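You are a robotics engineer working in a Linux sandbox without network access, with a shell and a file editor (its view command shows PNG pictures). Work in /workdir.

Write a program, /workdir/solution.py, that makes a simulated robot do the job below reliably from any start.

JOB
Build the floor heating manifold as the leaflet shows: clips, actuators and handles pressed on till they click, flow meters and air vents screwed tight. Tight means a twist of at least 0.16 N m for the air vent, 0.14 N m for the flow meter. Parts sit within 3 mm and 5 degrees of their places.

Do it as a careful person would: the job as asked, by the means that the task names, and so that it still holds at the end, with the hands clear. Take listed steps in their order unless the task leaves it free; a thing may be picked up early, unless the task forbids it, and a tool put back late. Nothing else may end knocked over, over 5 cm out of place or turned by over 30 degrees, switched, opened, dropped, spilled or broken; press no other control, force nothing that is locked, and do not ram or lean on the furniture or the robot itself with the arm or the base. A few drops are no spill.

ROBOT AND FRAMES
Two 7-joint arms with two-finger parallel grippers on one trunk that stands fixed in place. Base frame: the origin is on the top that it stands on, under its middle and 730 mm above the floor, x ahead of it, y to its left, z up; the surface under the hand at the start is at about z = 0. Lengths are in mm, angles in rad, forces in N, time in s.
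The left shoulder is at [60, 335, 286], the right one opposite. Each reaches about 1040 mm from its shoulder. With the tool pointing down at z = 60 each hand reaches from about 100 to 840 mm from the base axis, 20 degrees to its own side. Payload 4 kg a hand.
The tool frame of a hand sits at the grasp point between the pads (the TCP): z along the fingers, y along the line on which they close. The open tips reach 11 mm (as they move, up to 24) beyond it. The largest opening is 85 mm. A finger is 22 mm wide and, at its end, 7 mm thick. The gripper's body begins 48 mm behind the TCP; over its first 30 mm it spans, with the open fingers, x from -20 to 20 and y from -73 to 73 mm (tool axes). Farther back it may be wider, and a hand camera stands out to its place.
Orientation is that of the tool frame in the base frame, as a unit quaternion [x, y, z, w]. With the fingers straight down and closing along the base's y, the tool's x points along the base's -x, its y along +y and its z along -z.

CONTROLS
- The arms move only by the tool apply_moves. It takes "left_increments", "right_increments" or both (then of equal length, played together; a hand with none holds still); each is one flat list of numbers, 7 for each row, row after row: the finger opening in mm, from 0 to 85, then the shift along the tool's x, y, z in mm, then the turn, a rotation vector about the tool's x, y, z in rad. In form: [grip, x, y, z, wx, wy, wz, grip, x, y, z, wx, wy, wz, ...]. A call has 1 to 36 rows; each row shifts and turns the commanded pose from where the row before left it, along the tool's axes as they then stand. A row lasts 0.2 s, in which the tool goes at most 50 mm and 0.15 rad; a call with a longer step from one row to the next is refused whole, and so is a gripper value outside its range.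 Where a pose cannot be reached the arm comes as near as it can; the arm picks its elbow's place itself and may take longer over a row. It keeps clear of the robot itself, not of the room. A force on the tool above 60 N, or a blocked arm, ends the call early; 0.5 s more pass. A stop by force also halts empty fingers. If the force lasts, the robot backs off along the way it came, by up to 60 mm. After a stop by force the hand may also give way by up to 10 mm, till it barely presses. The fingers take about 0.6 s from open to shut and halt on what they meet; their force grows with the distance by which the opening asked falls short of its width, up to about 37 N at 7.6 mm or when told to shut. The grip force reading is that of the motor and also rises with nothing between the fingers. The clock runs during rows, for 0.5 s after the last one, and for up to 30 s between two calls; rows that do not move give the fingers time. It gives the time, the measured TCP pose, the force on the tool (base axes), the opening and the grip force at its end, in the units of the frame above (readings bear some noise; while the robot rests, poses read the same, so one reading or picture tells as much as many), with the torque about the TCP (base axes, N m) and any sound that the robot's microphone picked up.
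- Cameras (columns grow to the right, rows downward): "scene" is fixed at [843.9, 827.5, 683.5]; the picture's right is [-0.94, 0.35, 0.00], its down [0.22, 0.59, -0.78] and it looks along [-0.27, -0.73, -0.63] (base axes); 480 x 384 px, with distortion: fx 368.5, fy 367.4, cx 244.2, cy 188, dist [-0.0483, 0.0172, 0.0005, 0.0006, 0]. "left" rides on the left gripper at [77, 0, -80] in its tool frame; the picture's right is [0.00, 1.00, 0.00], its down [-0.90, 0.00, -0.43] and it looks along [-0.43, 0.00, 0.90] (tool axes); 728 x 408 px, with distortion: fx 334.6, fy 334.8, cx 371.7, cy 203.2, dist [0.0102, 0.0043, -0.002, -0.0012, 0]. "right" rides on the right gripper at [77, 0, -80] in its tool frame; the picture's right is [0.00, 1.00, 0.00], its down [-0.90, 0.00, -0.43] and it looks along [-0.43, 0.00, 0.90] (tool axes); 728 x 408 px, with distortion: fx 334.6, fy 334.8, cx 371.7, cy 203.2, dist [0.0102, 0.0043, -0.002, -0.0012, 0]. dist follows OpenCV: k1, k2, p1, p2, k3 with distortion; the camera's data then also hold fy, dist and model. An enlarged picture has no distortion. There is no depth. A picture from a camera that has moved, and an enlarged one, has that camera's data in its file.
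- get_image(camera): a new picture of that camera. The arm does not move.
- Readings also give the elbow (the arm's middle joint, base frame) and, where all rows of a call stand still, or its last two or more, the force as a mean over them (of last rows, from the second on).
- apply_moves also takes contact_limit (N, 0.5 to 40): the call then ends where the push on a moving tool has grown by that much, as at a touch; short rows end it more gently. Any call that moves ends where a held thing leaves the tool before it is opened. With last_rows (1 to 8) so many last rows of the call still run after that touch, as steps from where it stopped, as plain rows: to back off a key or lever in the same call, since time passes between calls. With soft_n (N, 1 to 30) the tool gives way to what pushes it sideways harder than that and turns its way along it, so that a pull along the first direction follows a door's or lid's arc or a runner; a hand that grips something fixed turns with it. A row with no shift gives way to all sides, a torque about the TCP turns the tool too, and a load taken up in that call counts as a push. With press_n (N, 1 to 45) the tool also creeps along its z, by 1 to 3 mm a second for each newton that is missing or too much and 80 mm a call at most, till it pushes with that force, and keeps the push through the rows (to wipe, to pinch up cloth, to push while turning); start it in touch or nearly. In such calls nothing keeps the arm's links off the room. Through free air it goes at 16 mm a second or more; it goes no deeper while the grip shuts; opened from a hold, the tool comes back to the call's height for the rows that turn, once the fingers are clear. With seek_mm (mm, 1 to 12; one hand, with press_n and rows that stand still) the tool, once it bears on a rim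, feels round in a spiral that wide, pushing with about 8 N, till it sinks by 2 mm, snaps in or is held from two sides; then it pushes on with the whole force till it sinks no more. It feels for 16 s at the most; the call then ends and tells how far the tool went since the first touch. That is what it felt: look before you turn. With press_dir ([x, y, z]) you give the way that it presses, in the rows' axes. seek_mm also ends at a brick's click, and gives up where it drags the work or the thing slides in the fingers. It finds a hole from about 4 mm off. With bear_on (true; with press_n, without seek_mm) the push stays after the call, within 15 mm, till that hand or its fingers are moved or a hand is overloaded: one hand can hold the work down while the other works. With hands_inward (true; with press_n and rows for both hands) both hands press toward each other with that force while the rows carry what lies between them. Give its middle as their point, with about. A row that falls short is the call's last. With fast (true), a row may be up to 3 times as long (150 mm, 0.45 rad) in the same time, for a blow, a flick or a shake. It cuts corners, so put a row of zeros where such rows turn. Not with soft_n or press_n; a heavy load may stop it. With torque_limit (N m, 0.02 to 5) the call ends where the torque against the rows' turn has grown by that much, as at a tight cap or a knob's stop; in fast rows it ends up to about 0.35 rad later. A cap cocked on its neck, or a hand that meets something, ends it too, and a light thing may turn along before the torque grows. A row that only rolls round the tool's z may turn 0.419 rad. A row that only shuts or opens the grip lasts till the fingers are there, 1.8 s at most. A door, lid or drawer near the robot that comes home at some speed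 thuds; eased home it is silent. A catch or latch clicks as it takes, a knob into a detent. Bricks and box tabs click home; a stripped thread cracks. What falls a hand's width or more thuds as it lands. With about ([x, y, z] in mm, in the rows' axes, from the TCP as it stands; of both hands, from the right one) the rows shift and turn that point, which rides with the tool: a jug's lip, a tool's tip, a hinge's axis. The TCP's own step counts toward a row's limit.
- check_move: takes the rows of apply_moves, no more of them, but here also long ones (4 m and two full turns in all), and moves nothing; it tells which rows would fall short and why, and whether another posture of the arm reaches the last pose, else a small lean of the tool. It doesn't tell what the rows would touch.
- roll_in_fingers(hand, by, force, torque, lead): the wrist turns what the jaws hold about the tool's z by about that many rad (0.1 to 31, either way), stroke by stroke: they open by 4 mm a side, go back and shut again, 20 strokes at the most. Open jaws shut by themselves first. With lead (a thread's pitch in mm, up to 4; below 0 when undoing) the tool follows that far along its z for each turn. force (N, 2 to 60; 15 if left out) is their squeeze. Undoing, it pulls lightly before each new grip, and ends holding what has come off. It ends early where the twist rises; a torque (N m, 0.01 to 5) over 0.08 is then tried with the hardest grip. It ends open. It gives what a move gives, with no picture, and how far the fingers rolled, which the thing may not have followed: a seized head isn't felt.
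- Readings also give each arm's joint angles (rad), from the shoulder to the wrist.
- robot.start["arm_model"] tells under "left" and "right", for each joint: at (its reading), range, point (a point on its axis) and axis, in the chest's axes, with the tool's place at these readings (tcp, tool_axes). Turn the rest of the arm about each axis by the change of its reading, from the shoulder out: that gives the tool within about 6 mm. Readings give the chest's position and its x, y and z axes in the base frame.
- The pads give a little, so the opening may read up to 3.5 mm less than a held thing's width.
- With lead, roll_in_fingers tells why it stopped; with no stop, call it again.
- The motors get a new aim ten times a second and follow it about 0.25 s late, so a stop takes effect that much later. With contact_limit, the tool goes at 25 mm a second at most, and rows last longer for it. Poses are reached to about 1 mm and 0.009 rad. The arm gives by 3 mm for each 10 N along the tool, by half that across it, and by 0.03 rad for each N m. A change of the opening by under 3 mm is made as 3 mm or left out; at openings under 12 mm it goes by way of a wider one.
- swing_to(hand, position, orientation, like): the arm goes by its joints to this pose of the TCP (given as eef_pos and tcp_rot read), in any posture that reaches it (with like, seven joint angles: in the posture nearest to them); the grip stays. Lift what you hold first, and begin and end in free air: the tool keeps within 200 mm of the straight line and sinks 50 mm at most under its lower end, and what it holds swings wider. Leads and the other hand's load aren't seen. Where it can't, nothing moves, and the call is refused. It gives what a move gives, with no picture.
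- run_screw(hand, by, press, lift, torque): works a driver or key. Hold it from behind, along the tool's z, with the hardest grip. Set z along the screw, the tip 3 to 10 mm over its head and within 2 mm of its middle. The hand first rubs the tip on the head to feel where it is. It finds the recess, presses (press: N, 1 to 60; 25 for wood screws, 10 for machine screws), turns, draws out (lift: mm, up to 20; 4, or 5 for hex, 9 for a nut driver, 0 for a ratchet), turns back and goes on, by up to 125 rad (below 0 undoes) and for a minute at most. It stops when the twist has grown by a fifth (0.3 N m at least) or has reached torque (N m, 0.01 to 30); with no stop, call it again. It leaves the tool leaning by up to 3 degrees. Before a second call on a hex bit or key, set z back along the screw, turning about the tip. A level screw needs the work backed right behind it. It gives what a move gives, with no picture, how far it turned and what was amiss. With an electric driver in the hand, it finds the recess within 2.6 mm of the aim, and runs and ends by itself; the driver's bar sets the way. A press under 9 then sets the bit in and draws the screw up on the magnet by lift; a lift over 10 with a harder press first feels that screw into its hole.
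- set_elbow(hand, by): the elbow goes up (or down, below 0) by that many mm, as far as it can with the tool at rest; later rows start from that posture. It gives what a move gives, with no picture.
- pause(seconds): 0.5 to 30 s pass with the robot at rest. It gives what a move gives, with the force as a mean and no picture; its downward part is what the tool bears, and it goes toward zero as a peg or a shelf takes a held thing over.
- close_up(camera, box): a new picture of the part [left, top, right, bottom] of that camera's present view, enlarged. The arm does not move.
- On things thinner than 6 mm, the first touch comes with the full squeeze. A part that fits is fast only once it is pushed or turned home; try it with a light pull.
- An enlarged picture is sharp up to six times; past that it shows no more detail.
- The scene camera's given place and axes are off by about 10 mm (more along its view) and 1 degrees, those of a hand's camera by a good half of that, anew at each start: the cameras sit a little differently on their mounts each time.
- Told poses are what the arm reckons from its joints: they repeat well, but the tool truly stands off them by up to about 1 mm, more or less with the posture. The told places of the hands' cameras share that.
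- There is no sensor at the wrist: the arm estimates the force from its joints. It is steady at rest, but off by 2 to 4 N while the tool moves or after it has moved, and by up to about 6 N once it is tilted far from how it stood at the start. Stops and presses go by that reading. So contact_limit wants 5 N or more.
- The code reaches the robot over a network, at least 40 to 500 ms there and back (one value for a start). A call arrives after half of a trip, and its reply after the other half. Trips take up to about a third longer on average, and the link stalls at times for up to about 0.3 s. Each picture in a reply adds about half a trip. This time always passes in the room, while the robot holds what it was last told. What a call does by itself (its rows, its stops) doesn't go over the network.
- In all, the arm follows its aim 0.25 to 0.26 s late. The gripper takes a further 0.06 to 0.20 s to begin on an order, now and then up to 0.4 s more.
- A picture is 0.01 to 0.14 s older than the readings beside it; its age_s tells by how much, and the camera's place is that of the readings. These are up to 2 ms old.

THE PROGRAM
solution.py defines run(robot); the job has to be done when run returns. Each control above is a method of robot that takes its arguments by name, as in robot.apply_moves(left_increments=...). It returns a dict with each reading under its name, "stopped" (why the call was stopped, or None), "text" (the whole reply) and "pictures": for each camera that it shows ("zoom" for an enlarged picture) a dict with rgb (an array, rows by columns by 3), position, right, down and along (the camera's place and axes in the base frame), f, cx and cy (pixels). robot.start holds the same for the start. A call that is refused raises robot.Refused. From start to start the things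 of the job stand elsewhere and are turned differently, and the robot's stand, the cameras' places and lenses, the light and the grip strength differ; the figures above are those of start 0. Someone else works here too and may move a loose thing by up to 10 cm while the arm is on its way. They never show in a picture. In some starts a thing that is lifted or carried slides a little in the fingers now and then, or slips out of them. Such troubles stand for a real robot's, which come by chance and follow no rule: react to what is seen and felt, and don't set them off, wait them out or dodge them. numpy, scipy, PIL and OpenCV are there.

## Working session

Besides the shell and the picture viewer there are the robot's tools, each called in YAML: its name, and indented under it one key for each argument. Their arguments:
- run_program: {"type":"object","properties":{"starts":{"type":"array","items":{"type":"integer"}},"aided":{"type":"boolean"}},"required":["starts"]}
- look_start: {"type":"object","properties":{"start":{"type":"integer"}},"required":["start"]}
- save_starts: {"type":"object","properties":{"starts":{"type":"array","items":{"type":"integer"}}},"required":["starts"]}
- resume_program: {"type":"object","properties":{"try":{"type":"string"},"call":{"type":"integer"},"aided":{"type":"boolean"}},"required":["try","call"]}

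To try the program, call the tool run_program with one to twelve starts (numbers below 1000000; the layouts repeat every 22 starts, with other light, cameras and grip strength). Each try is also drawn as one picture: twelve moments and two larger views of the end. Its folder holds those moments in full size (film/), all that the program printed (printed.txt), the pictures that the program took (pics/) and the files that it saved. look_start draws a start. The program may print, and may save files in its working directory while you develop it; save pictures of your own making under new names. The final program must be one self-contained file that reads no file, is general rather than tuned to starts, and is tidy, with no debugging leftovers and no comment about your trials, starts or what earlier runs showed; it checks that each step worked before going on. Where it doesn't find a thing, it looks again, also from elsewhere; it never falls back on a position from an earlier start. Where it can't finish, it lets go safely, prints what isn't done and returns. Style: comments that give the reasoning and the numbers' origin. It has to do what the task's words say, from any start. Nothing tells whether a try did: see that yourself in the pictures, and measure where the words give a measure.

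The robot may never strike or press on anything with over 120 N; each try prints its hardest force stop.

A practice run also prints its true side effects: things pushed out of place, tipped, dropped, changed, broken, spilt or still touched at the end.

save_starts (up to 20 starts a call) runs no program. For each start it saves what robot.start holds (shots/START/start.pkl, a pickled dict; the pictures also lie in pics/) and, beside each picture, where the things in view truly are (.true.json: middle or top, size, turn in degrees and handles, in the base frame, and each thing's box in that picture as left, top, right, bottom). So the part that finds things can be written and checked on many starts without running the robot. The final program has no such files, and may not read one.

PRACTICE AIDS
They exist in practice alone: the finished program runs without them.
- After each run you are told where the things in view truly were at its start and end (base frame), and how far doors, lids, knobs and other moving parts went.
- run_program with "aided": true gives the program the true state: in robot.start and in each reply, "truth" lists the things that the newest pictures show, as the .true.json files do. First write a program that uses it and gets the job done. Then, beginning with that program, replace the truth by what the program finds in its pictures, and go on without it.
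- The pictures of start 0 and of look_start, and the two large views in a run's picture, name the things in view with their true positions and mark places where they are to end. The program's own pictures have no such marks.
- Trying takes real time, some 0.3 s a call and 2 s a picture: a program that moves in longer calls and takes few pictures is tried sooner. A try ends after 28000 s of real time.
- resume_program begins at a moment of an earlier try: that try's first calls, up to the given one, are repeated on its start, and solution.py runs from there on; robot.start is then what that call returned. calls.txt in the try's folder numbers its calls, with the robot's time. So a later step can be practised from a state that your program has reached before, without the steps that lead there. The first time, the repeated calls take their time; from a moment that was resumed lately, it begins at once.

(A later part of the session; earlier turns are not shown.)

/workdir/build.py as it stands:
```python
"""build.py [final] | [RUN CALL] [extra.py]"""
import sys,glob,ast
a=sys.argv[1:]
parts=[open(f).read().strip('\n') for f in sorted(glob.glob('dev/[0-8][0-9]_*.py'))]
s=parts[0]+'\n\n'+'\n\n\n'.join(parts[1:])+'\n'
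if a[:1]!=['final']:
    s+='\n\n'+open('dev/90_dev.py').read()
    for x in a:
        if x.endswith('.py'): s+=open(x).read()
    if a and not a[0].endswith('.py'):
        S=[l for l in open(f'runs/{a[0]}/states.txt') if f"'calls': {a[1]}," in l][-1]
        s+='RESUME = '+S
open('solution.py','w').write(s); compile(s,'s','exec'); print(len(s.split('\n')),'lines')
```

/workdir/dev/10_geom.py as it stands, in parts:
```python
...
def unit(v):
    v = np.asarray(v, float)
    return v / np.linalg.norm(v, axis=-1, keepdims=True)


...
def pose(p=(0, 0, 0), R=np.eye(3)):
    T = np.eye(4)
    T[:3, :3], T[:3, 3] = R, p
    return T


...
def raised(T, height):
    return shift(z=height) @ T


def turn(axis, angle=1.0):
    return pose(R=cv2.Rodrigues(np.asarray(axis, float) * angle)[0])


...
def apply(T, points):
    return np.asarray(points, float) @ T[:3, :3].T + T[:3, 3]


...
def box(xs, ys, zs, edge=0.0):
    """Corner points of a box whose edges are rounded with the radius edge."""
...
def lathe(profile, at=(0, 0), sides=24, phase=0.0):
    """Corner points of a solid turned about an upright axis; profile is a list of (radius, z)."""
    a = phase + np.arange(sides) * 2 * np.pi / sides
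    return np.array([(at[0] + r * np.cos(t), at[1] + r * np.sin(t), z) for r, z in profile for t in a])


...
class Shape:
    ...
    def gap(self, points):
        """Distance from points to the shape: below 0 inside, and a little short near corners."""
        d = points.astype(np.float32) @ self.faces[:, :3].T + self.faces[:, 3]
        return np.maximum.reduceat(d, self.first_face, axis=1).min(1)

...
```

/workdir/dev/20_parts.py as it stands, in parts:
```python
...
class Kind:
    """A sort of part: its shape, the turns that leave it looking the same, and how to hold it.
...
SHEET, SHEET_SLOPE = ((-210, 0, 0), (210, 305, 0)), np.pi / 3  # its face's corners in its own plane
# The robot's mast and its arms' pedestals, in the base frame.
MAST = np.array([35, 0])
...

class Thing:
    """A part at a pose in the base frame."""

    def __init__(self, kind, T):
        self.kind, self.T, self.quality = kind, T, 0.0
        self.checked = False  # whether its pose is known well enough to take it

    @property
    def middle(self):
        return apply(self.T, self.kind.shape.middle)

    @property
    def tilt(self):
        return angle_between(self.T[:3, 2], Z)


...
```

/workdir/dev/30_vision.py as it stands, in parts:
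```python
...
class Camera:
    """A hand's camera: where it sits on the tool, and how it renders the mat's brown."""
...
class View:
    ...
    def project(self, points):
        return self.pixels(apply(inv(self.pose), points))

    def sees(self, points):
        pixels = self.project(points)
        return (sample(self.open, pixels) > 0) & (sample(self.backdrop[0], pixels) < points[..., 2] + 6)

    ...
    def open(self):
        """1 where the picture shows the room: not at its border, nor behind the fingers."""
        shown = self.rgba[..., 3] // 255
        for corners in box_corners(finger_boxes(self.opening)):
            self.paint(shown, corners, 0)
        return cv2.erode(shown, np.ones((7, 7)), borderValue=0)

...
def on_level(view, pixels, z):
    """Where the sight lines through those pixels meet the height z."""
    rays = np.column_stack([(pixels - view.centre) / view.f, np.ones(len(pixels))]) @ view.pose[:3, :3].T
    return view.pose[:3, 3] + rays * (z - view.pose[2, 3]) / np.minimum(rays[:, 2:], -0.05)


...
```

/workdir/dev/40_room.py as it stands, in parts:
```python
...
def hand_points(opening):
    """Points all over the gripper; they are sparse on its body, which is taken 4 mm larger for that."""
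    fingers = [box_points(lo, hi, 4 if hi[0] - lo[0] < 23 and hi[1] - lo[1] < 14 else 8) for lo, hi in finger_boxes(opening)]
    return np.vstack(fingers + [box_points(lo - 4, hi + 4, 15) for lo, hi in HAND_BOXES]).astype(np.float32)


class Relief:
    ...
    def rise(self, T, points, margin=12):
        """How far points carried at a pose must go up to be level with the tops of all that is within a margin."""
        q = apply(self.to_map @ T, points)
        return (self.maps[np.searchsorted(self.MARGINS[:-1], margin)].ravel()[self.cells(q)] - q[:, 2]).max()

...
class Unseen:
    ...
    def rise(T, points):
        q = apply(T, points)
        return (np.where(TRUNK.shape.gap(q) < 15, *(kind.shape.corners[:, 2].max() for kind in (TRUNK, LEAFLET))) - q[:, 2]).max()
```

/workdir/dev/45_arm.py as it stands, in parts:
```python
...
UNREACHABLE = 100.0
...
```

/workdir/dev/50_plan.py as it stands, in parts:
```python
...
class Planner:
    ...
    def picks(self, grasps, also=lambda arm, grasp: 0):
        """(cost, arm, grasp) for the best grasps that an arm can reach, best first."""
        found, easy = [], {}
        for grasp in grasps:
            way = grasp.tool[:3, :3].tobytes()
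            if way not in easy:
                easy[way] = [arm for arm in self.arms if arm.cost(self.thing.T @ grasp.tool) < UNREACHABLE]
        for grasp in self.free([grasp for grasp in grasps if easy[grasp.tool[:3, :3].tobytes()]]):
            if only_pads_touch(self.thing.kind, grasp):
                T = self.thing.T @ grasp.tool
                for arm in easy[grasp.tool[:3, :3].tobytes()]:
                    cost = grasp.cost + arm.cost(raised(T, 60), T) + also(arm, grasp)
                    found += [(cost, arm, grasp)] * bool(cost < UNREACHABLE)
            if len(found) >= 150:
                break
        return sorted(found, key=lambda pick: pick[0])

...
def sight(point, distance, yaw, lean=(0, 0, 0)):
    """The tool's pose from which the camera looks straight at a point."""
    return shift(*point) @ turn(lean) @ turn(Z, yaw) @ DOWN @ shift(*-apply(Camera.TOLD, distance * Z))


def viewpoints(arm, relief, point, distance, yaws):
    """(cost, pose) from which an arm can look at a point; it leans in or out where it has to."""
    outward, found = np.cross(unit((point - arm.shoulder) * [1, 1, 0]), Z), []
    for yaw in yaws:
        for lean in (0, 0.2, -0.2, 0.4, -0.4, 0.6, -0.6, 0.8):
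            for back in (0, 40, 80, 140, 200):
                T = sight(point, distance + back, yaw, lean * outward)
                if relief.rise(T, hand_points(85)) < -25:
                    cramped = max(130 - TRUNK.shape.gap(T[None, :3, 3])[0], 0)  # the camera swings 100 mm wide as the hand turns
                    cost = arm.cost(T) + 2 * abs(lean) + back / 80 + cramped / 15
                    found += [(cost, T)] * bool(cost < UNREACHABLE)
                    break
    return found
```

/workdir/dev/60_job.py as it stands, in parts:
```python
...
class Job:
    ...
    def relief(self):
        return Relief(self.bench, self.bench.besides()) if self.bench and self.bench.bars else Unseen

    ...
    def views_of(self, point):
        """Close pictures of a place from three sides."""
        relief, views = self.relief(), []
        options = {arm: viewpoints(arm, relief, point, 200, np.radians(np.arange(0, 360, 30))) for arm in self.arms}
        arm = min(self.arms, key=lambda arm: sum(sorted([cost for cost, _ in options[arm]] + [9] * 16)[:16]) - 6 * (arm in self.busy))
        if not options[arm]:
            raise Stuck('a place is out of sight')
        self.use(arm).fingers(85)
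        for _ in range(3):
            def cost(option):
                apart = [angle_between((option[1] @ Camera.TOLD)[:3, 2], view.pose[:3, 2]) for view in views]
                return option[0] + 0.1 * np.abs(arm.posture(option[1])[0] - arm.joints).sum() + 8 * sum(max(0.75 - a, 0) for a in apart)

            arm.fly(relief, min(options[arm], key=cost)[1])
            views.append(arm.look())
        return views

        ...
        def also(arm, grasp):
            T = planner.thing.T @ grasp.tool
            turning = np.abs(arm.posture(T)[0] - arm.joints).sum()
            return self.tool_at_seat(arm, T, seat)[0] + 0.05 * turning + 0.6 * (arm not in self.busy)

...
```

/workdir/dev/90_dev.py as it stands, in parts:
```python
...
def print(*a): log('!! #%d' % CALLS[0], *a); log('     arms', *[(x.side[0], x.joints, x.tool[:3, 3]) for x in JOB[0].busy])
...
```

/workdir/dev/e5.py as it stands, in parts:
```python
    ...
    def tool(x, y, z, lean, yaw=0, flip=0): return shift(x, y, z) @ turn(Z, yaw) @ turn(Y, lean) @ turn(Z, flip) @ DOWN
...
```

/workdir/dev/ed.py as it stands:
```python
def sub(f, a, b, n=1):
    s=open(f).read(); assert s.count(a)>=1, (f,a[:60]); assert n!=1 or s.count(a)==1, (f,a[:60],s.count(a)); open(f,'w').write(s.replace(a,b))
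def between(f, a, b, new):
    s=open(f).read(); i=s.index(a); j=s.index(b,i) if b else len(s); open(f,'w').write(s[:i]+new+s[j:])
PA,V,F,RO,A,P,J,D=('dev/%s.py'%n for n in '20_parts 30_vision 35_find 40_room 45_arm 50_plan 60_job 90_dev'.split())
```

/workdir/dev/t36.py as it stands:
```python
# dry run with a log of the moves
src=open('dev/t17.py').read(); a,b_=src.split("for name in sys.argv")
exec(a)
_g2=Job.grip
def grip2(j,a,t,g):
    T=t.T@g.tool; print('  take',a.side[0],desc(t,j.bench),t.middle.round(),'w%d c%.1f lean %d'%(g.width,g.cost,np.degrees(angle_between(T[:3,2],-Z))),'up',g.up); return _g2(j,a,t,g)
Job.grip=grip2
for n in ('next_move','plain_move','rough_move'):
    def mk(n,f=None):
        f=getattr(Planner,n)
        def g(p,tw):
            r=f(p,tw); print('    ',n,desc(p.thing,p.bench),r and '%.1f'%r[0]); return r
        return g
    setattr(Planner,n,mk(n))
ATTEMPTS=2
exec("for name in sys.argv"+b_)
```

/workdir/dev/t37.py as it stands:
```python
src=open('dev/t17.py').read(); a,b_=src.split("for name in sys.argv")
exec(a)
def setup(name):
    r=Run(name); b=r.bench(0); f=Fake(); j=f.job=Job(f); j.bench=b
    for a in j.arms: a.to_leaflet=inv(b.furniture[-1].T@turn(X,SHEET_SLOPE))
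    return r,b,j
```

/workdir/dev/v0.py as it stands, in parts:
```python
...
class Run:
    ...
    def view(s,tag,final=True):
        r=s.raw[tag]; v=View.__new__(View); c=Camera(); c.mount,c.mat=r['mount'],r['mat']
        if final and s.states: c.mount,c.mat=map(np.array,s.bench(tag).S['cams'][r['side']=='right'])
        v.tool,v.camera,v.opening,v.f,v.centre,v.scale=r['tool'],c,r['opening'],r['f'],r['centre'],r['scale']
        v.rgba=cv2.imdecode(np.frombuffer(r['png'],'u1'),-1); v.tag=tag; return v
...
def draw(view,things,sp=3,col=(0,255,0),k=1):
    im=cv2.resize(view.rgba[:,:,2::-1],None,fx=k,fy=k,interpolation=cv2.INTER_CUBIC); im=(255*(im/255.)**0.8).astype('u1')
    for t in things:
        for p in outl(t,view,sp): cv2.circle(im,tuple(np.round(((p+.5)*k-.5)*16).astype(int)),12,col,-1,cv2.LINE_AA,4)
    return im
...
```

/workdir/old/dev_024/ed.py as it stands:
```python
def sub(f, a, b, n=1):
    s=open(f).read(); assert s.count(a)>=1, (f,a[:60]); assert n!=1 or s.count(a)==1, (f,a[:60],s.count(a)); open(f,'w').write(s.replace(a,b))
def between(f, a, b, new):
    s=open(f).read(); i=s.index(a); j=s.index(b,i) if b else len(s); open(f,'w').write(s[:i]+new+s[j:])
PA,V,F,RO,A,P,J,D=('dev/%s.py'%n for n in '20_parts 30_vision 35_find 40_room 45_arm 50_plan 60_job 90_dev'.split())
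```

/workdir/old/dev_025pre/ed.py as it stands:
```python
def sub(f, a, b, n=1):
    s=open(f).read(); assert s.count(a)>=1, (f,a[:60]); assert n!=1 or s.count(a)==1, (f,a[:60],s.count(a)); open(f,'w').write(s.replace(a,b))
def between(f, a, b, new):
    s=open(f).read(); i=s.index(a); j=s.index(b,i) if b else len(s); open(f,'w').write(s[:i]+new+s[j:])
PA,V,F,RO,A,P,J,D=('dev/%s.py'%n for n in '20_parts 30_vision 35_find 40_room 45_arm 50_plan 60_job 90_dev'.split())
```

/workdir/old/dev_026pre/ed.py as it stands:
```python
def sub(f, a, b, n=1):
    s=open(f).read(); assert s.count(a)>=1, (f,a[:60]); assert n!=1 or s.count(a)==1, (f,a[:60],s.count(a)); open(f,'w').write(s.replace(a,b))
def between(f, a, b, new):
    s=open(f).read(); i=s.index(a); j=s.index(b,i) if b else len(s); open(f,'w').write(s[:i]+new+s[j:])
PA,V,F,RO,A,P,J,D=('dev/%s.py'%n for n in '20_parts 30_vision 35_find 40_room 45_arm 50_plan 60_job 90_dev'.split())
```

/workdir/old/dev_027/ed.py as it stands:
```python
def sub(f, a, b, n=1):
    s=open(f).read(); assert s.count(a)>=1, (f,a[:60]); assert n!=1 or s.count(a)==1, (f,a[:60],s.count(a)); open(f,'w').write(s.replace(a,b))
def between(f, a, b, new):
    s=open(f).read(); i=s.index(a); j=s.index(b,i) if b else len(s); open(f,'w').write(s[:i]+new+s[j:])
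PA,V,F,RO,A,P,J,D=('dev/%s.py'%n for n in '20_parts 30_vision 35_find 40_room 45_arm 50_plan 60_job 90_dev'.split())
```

View /workdir/v/m1.png

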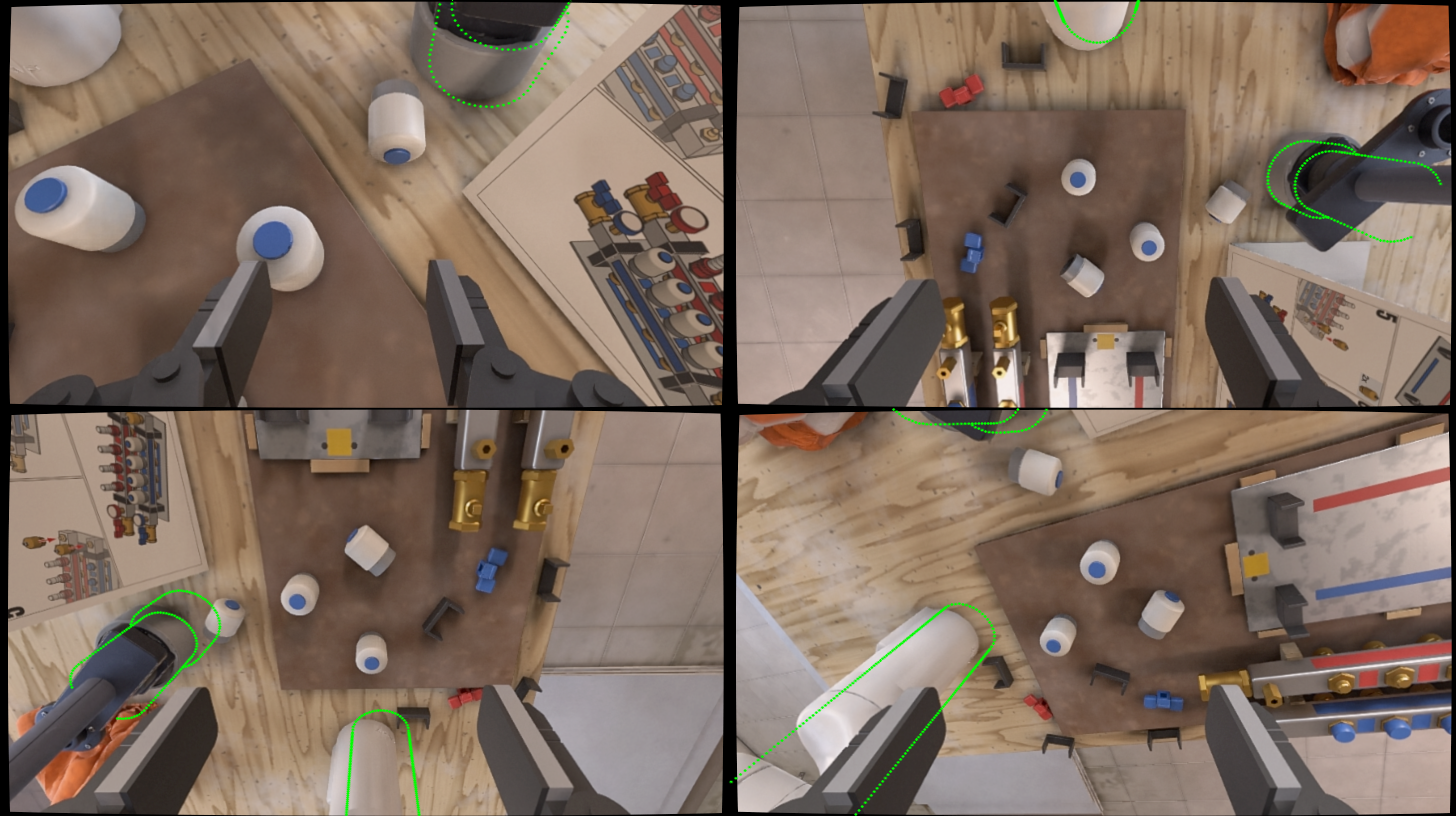

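```bash
cd /workdir && cat > /tmp/t.py <<'EOF'
exec(open('dev/v0.py').read())
r=Run('027_start21')
K=Kind('m',None,[('red',lathe([(50,0),(50,50)],(0,0))),('blue',box((-40,58),(-28,28),(120,130))),('red',lathe([(17,130),(17,600)],(35,0))),('red',lathe([(46,0),(46,330)],(60,-335)))])
ims=[]
for tag in sorted(r.raw):
    v=r.view(tag,False)
    if tag>30 and v.sees(np.array([[35,0,150.],[0,0,50]])).any(): ims.append(draw(v,[Thing(K,np.eye(4))])); print(tag,v.pose[:3,3])
ims=(ims+[0*ims[0]]*4)[:4]
cv2.imwrite('v/m1.png',np.vstack([np.hstack(ims[:2]),np.hstack(ims[2:])]))
EOF
python3 /tmp/t.py
```

```text
32 [ 141.32 -232.82  425.14]
35 [ 344.98 -299.88  396.51]
37 [355.02 -42.31 396.35]
```

View /workdir/v/m1.png

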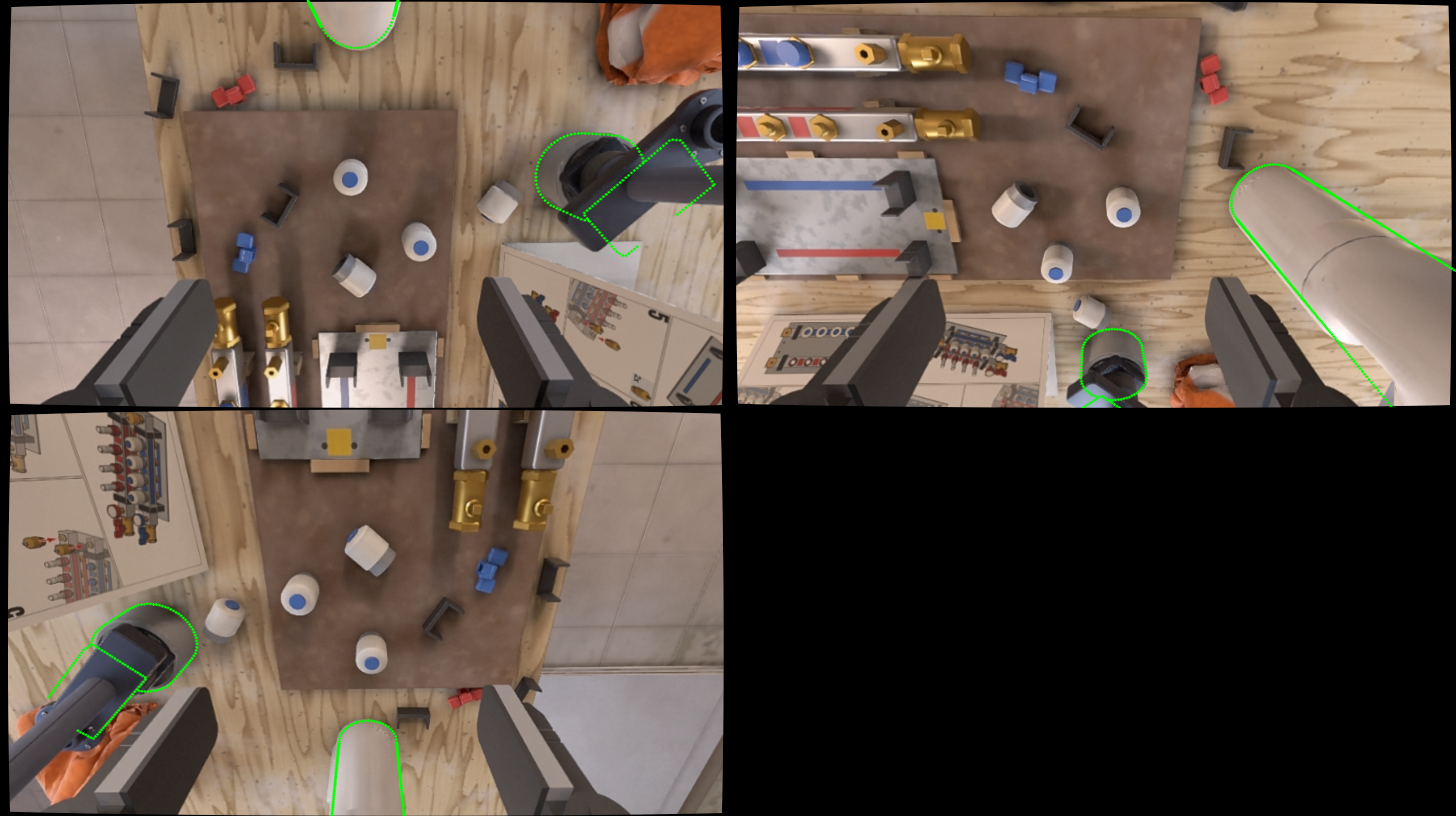

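```bash
cd /workdir && cat > /tmp/t.py <<'EOF'
exec(open('dev/v0.py').read())
r=Run('027_start21'); a,b=r.view(32,False),r.view(37,False)
def tri(*ps):
    A=np.zeros((3,3));B=np.zeros(3)
    for v,p in ps:
        d=unit(v.pose[:3,:3]@[*((np.array(p)-v.centre)/v.f),1]); M=np.eye(3)-np.outer(d,d); A+=M;B+=M@v.pose[:3,3]
    x=np.linalg.solve(A,B); return x,[np.linalg.norm(v.project(x)-p).round(1) for v,p in ps]
print(tri((a,(557,216)),(b,(168,247))),tri((a,(597,252)),(b,(129,214))),tri((a,(643,181)),(b,(97,286))))
for z in (150,200,250,300,350): print(z,on_level(a,np.array([(720.,186),(720,168),(720,204)]),z)[:,:2].ravel(),on_level(b,np.array([(12.,352),(12,332),(12,376)]),z)[:,:2].ravel())
EOF
python3 /tmp/t.py; grep -n "MAST\|TRUNK" dev/[0-8][0-9]_*.py | cut -c1-190
```

```text
(array([ 71.79, -27.89,  94.03]), [np.float64(0.6), np.float64(0.6)]) (array([71.49, 25.43, 94.76]), [np.float64(9.4), np.float64(10.1)]) (array([ -7.67,  -2.48, 107.73]), [np.float64(2.4), np.float64(2.3)])
150 [-30.38  15.34 -38.51   1.86 -22.04  29.18] [ -93.23   14.82  -65.81   25.25 -128.72    1.31]
200 [  0.82 -29.75  -5.83 -40.79   7.65 -18.43] [ -2.25   3.22  19.6   11.54 -30.54  -7.54]
250 [ 32.02 -74.85  26.85 -83.43  37.33 -66.04] [ 88.73  -8.37 105.02  -2.17  67.65 -16.39]
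300 [  63.22 -119.95   59.53 -126.08   67.02 -113.65] [179.71 -19.97 190.43 -15.89 165.83 -25.25]
350 [  94.43 -165.04   92.21 -168.73   96.7  -161.26] [270.69 -31.56 275.85 -29.6  264.01 -34.1 ]
dev/20_parts.py:129:MAST = np.array([35, 0])
dev/20_parts.py:130:TRUNK = Kind('trunk', None, [(None, lathe([(48, 0), (48, top)], at, 12)) for at, top in ((MAST, 600), ((60, 335), 330), ((60, -335), 330))])
dev/35_find.py:13:        self.furniture = [plate, self.woodwork, Thing(TRUNK, np.eye(4))]
dev/40_room.py:80:        return (np.where(TRUNK.shape.gap(q) < 15, *(kind.shape.corners[:, 2].max() for kind in (TRUNK, LEAFLET))) - q[:, 2]).max()
dev/45_arm.py:98:        awkward += np.interp(np.linalg.norm(links[..., :2] - MAST, axis=3).min(), (139, 140, 190), (UNREACHABLE, 3, 0))
dev/50_plan.py:255:                    cramped = max(130 - TRUNK.shape.gap(T[None, :3, 3])[0], 0)  # the camera swings 100 mm wide as the hand turns
```

```bash
cd /workdir && cat > /tmp/e.py <<'EOF'
exec(open('dev/ed.py').read())
between(PA,"# The robot's mast and its arms' pedestals","\n\n\nclass Thing","""# In the base frame: the robot's mast with its foot and bracket, and its arms' pedestals; each with the 5 mm that it keeps off them.
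MAST = np.array([35, 0])
TRUNK = Kind('trunk', None, [(None, box((-110, 80), (-33, 33), (50, 110)))] + [(None, lathe([(radius, 0), (radius, top)], at, 12))
             for radius, top, at in ((55, 55, (0, 0)), (40, 600, (10, 0)), (51, 330, (60, 335)), (51, 330, (60, -335)))])""")
sub(P,"""                T = self.thing.T @ grasp.tool
                for arm in easy[grasp.tool[:3, :3].tobytes()]:
                    cost = grasp.cost + arm.cost(raised(T, 60), T) + also(arm, grasp)
""","""                T = self.thing.T @ grasp.tool
                height = max(self.all.rise(T, hand_points(grasp.opening)) + 14, 60)  # from which the hand will come down
                for arm in easy[grasp.tool[:3, :3].tobytes()]:
                    cost = grasp.cost + arm.cost(raised(T, height), T) + (height - 60) / 100 + also(arm, grasp)
""")
EOF
python3 /tmp/e.py; export OMP_NUM_THREADS=1;  (timeout 560 python3 dev/t36.py 027_start21  > /tmp/a.txt 2>&1 & timeout 560 python3 dev/t36.py 027_start28 > /tmp/b.txt 2>&1; wait; cat /tmp/a.txt | cut -c1-200 | grep -v "^     " | tail -22 ;  cat /tmp/b.txt | cut -c1-400 | grep -v "^     " | tail -22)
```

```text
  take l flow meter[299.6  61.1  26.3] t96 q0.80 [608. 336.  26.] w25 c1.2 lean 4 up [ 0.99  0.   -0.12]
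  take l flow meter[240.  -40.   26.3] t96 q0.55 [637. 222.  26.] w16 c2.9 lean 40 up [0. 0. 1.]
  take l flow meter[240. -40.  43.] t0 q0.55 [637. 222.  43.] w16 c0.3 lean 0 up None
  take l air vent[388.  -24.5  30. ] t90 q0.72 [731. 338.  30.] w30 c1.0 lean 44 up [0. 0. 1.]
  take l air vent[240. -40.  40.] t0 q0.55 [637. 222.  40.] w30 c0.3 lean 0 up None
  take l air vent[232.3  63.7  30. ] t89 q0.46 [558. 290.  30.] w30 c1.4 lean 25 up [0. 0. 1.]
  take l air vent[240. -40.  40.] t0 q0.55 [637. 222.  40.] w30 c0.3 lean 0 up None
  take l actuator[-280.  -80.   40.] t0 q0.55 [ 298. -174.   40.] w38 c0.3 lean 0 up None
  take r actuator[-289.8   49.4   40. ] t0 q0.76 [200. -90.  40.] w38 c0.3 lean 0 up None
  take l actuator[-370.2  -30.7   40. ] t0 q0.76 [ 200. -203.   40.] w38 c0.6 lean 29 up [0. 0. 1.]
  take r actuator[-300.    0.   40.] t0 q0.55 [ 227. -132.   40.] w38 c0.3 lean 0 up None
  take r actuator[-331.8  152.6   19. ] t90 q0.65 [ 97. -46.  19.] w38 c1.3 lean 39 up [0. 0. 1.]
  take r actuator[-180. -140.   40.] t0 q0.55 [ 411. -146.   40.] w38 c0.3 lean 0 up None
  take r red handle[-467.  -169.     8.5] t89 q0.72 [ 229. -369.    9.] w52 c3.9 lean 59 up [0. 0. 1.]
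  take r red handle[-180. -140.   27.] t0 q0.55 [ 411. -146.   27.] w17 c0.3 lean 0 up None
  take r blue handle[-269.8 -170.2   23.5] t90 q0.83 [ 369. -230.   24.] w52 c3.2 lean 49 up [0. 0. 1.]
  take r blue handle[-200. -140.   27.] t0 q0.55 [ 397. -160.   27.] w17 c0.3 lean 0 up None
  take r red thermometer[ 315.6 -188.6   36.7] t0 q0.67 [796. 171.  37.] w38 c1.9 lean 35 up [-0.68  0.39  0.62]
  take r red thermometer[  -0.  -180.    27.4] t51 q0.55 [567. -46.  27.] w38 c0.3 lean 51 up None
  take r blue thermometer[ 245.8 -188.6   37.3] t0 q0.68 [746. 122.  37.] w38 c1.8 lean 30 up [-0.75  0.2   0.62]
  take r blue thermometer[  -0.  -180.    27.4] t51 q0.55 [567. -46.  27.] w38 c0.3 lean 51 up None
027_start21 rows 4976 loaded 1892 z pct [ 47.  67.  97. 127. 150.] over manifold 566 off mat 49 low ok 37 38 swings 0 awk 1.6 119s
  take l flow meter[ 247.3 -100.2   26.3] t96 q0.77 [685. 185.  26.] w16 c3.8 lean 44 up [0. 0. 1.]
  take l flow meter[340.  60.  43.] t0 q0.55 [637. 364.  43.] w16 c0.3 lean 0 up None
  take l flow meter[ 440.  -230.9    9.2] t94 q0.66 [914. 229.   9.] w56 c5.7 lean 40 up [ 0.7   0.7  -0.12]
  take l flow meter[340.   60.   26.3] t96 q0.55 [637. 364.  26.] w16 c2.9 lean 40 up [0. 0. 1.]
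  take l flow meter[340.  60.  43.] t0 q0.55 [637. 364.  43.] w16 c0.0 lean 0 up None
  take l flow meter[ 381.5 -136.3   26.3] t96 q0.65 [805. 254.  26.] w56 c2.6 lean 21 up [ 0.96 -0.26 -0.12]
  take l flow meter[340.   60.   26.3] t96 q0.55 [637. 364.  26.] w16 c2.9 lean 39 up [0. 0. 1.]
  take l flow meter[340.  60.  43.] t0 q0.55 [637. 364.  43.] w16 c0.0 lean 0 up None
  take r flow meter[ 126.  -256.3   11.3] t96 q0.54 [710. -11.  11.] w25 c3.0 lean 17 up [ 0.96  0.26 -0.12]
  take r flow meter[  -0.  -180.    26.3] t96 q0.55 [567. -46.  26.] w16 c3.4 lean 29 up [0. 0. 1.]
  take r flow meter[   0. -180.   43.] t0 q0.55 [567. -46.  43.] w16 c0.0 lean 0 up None
  take l air vent[375.2 -54.   30. ] t89 q0.68 [743. 308.  30.] w30 c1.0 lean 45 up [0. 0. 1.]
  take l air vent[340.  60.  40.] t0 q0.55 [637. 364.  40.] w30 c0.3 lean 0 up None
  take l air vent[259.7  -0.3  30. ] t89 q0.55 [623. 264.  30.] w30 c0.6 lean 0 up [1. 0. 0.]
  take l air vent[260.   0.  30.] t90 q0.55 [623. 265.  30.] w30 c1.0 lean 45 up [0. 0. 1.]
  take l air vent[260.   0.  40.] t0 q0.55 [623. 265.  40.] w30 c0.3 lean 0 up None
  take r actuator[-277.9  -48.    34. ] t90 q0.75 [ 277. -150.   34.] w38 c1.0 lean 55 up [0. 0. 1.]
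  take r actuator[-200. -140.   40.] t0 q0.55 [ 397. -160.   40.] w38 c0.3 lean 0 up None
actuator at 25 mm on the return bar: a place is out of sight
actuator at 25 mm on the return bar: a place is out of sight
actuator at 25 mm on the return bar: gave up actuator at 25 mm on the return bar
027_start28 rows 3425 loaded 1312 z pct [ 47.  62.  95. 127. 138.] over manifold 366 off mat 26 low ok 26 26 swings 0 awk 2.7 100s
```

```bash
cd /workdir && cat > /tmp/e.py <<'EOF'
exec(open('dev/ed.py').read())
between(P,"def viewpoints",None,'''def viewpoints(arm, relief, point, distance, yaws):
    """(cost, pose) from which an arm can look at a point; it leans or stands back where it has to."""
    outward, found = np.cross(unit((point - arm.shoulder) * [1, 1, 0]), Z), []
    leans = [0 * Z] + [apply(turn(Z, k * np.pi / 4), angle * outward) for angle in (0.2, 0.4, 0.6, 0.8) for k in range(8)]
    for yaw, lean in itertools.product(yaws, leans):
        for back in (0, 40, 80, 140, 200):
            T = sight(point, distance + back, yaw, lean)
            if relief.rise(T, hand_points(85)) < -25:
                hidden = relief.rise(T @ Camera.TOLD, np.outer(np.arange(0, distance + back - 60, 10), Z)) > 0
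                cramped = max(130 - TRUNK.shape.gap(T[None, :3, 3])[0], 0)  # the camera swings 100 mm wide as the hand turns
                cost = arm.cost(T) + 3 * np.linalg.norm(lean) - abs(lean @ outward) + back / 80 + cramped / 15 + 3 * hidden
                found += [(cost, T)] * bool(cost < UNREACHABLE)
                break
    return found
''')
sub(J,"""sum(sorted([cost for cost, _ in options[arm]] + [9] * 16)[:16]) - 6 * (arm in self.busy))""","""np.mean(sorted([cost for cost, _ in options[arm]] + [30] * 40)[:40]) - 0.4 * (arm in self.busy))""")
EOF
python3 /tmp/e.py; export OMP_NUM_THREADS=1; cat > /tmp/t.py <<'EOF'
exec(open('dev/t37.py').read())
for n in ('027_start28','027_start21','027_start22'):
  r,b,j=setup(n); rel=j.relief()
  for t in sorted(b.loose,key=lambda t:t.middle[0])[:4]+[max(b.loose,key=lambda t:t.middle[0])]:
    t0=time.time(); o=[sorted(c for c,_ in viewpoints(a,rel,t.middle,200,np.radians(np.arange(0,360,30)))) for a in j.arms]
    print(t.kind.name,t.middle.round(),[(len(x),np.round(x[:40:10],1)) for x in o],'%.1fs'%(time.time()-t0))
    vs=j.views_of(t.middle); print('     ',j.busy[0].side,[((v.pose[:3,3]-t.middle).round()) for v in vs])
EOF
python3 /tmp/t.py
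```

```text
red handle [-98. -62.  20.] [(57, array([ 7.1,  7.7,  9. , 10. ])), (101, array([4.5, 7.1, 7.5, 8.2]))] 0.5sTraceback (most recent call last):
  File "/tmp/t.py", line 7, in <module>
    vs=j.views_of(t.middle); print('     ',j.busy[0].side,[((v.pose[:3,3]-t.middle).round()) for v in vs])
  File "dev/60_job.py", line 159, in views_of
    arm.fly(relief, min(options[arm], key=cost)[1])
    ~~~~~~~^^^^^^^^^^^^^^^^^^^^^^^^^^^^^^^^^^^^^^^^
  File "dev/45_arm.py", line 129, in fly
    self.follow(self.load and self.low_way(relief, T, goal) or self.high_way(relief, T, goal))
                                                               ~~~~~~~~~~~~~^^^^^^^^^^^^^^^^^
  File "dev/45_arm.py", line 172, in high_way
    raise Stuck('there is no free way')
Stuck: there is no free way
```

```bash
cd /workdir && sed -i 's/sorted(b.loose,key=lambda t:t.middle\[0\])\[:4\]/sorted([t for t in b.loose if t.middle[0]>50],key=lambda t:t.middle[0])[:4]/' /tmp/t.py && OMP_NUM_THREADS=1 python3 /tmp/t.py
```

```text
actuator [130.  38.  19.] [(124, array([2.3, 3. , 3.3, 3.5])), (108, array([1.9, 3. , 3.4, 3.6]))] 0.4s
      left [array([205.,  24., 122.]), array([ 160., -157.,   86.]), array([ 52., -96., 214.])]
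actuator [ 173. -236.   34.] [(80, array([1.4, 1.4, 2.1, 2.3])), (149, array([1.2, 1.3, 1.4, 1.5]))] 0.4s
      right [array([ -1.,  75., 186.]), array([109., 132., 103.]), array([122.,  -5., 159.])]
actuator [201. -75.  34.] [(143, array([0.6, 1. , 1. , 1.1])), (172, array([0.5, 0.5, 0.9, 1. ]))] 0.3s
      right [array([ 77., -64., 173.]), array([ 76.,  84., 165.]), array([-50.,  11., 193.])]
clip [ 206. -344.   16.] [(43, array([1.4, 2.1, 2.4, 4.5])), (178, array([1.2, 1.3, 1.5, 1.6]))] 0.4s
      right [array([103.,  79., 152.]), array([163., -48., 106.]), array([ 40., -50., 189.])]
flow meter [914. 229.   9.] [(77, array([1.2, 1.7, 2.2, 2.5])), (10, array([2.1]))] 0.3s
      left [array([-172.,   11.,  101.]), array([-41., -29., 194.]), array([-64.,  88., 168.])]
actuator [ 97. -46.  19.] [(93, array([3.2, 5. , 5.6, 6. ])), (96, array([2.8, 4.1, 5.2, 5.7]))] 0.4s
      right [array([229.,  44., 155.]), array([ 175., -143.,  165.]), array([177., 194.,  96.])]
clip [ 148. -343.    9.] [(36, array([ 2.4,  3.8,  6.9, 10. ])), (155, array([2.1, 2.6, 3.5, 3.9]))] 0.4s
      right [array([219.,  39.,  91.]), array([ 152., -117.,  144.]), array([122., 221., 121.])]
actuator [ 200. -203.   40.] [(112, array([1. , 1.2, 1.4, 1.5])), (185, array([0.8, 0.8, 1.2, 1.2]))] 0.4s
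      right [array([ 48., 131., 143.]), array([124.,   4., 157.]), array([-18.,  10., 199.])]
actuator [200. -90.  40.] [(137, array([0.8, 1. , 1. , 1.2])), (176, array([0.4, 0.5, 0.8, 1. ]))] 0.3s
      right [array([-38., -33., 194.]), array([ 34.,  95., 173.]), array([108., -34., 165.])]
red thermometer [796. 171.  37.] [(144, array([0.4, 0.7, 0.8, 1. ])), (48, array([1.2, 1.3, 1.9, 2.3]))] 0.3s
      left [array([-108.,  -35.,  165.]), array([  7.,  82., 182.]), array([-122.,  118.,  106.])]
flow meter [333. 309.   1.] [(245, array([0.4, 0.6, 0.6, 0.8])), (118, array([0.9, 1. , 1.2, 1.4]))] 0.4s
      left [array([-37., -46., 191.]), array([108., -46., 162.]), array([ 36.,  82., 179.])]
actuator [ 388. -307.   34.] [(104, array([0.5, 0.5, 1. , 1.4])), (297, array([0. , 0.2, 0.4, 0.5]))] 0.4s
      right [array([-86.,  -0., 181.]), array([ 43.,  74., 181.]), array([ 43., -74., 181.])]
flow meter [413. 416.  26.] [(320, array([0. , 0.1, 0.4, 0.5])), (65, array([2. , 2.2, 2.4, 2.6]))] 0.3s
      left [array([ 74.,  43., 181.]), array([  0., -86., 181.]), array([-74.,  43., 181.])]
flow meter [420. 269.  26.] [(311, array([0. , 0. , 0.4, 0.5])), (156, array([0. , 0.4, 0.5, 0.8]))] 0.4s
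      left [array([-43.,  74., 181.]), array([ 86.,   0., 181.]), array([-43., -74., 181.])]
clip [ 696. -389.    4.] [(23, array([1.7, 2.2, 4.4])), (277, array([0. , 0.1, 0.4, 0.5]))] 0.4s
      right [array([ 43., -74., 181.]), array([ 43.,  74., 181.]), array([-109.,   46.,  162.])]
```

```bash
cd /workdir && cat > /tmp/e.py <<'EOF'
exec(open('dev/ed.py').read())
sub(P,"""            if relief.rise(T, hand_points(85)) < -25:
""","""            if relief.rise(T, hand_points(85)) < -25 and apply(T, hand_points(85))[:, 2].min() > 80:  # over any loose part
""")
EOF
python3 /tmp/e.py; export OMP_NUM_THREADS=1;  (timeout 560 python3 dev/t17.py 027_start21 027_start28 027_start25 > /tmp/a.txt 2>&1 & (timeout 560 python3 dev/t32.py 027_start28 027_start22 024_start13; timeout 400 python3 dev/t17.py 024_start14 024_start11 ) > /tmp/b.txt 2>&1; wait; cat /tmp/a.txt /tmp/b.txt | cut -c1-300 | tail -22)
```

```text
027_start21 rows 5153 loaded 1898 z pct [ 47.  67.  98. 127. 150.] over manifold 568 off mat 46 low ok 37 38 swings 0 awk 1.5 137s
027_start28 rows 5436 loaded 2047 z pct [ 45.  57.  95. 127. 150.] over manifold 568 off mat 48 low ok 41 41 swings 0 awk 2.7 145s
027_start25 rows 4471 loaded 1679 z pct [ 48.  72. 104. 129. 156.] over manifold 562 off mat 34 low ok 34 34 swings 0 awk 2.0 127s
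027_start28 ok [611. 376. 323.] [270. -88. 328.] [(-560, 110, 'there is no free way')]
027_start22 ok [404. 448. 330.] [ 402. -211.  330.] []
024_start13 ok [407. 250. 331.] [ 408. -409.  331.] []
024_start14 rows 4558 loaded 1776 z pct [ 48.  67. 103. 127. 150.] over manifold 558 off mat 23 low ok 36 36 swings 0 awk 1.5 124s
024_start11 rows 4433 loaded 1772 z pct [ 48.  68.  99. 127. 150.] over manifold 559 off mat 32 low ok 36 36 swings 0 awk 1.5 122s
```

```bash
cd /workdir && python3 build.py && rm -rf old/dev_031 && mkdir -p old/dev_031 && cp dev/[0-9]*.py old/dev_031/
```

```text
2321 lines
```

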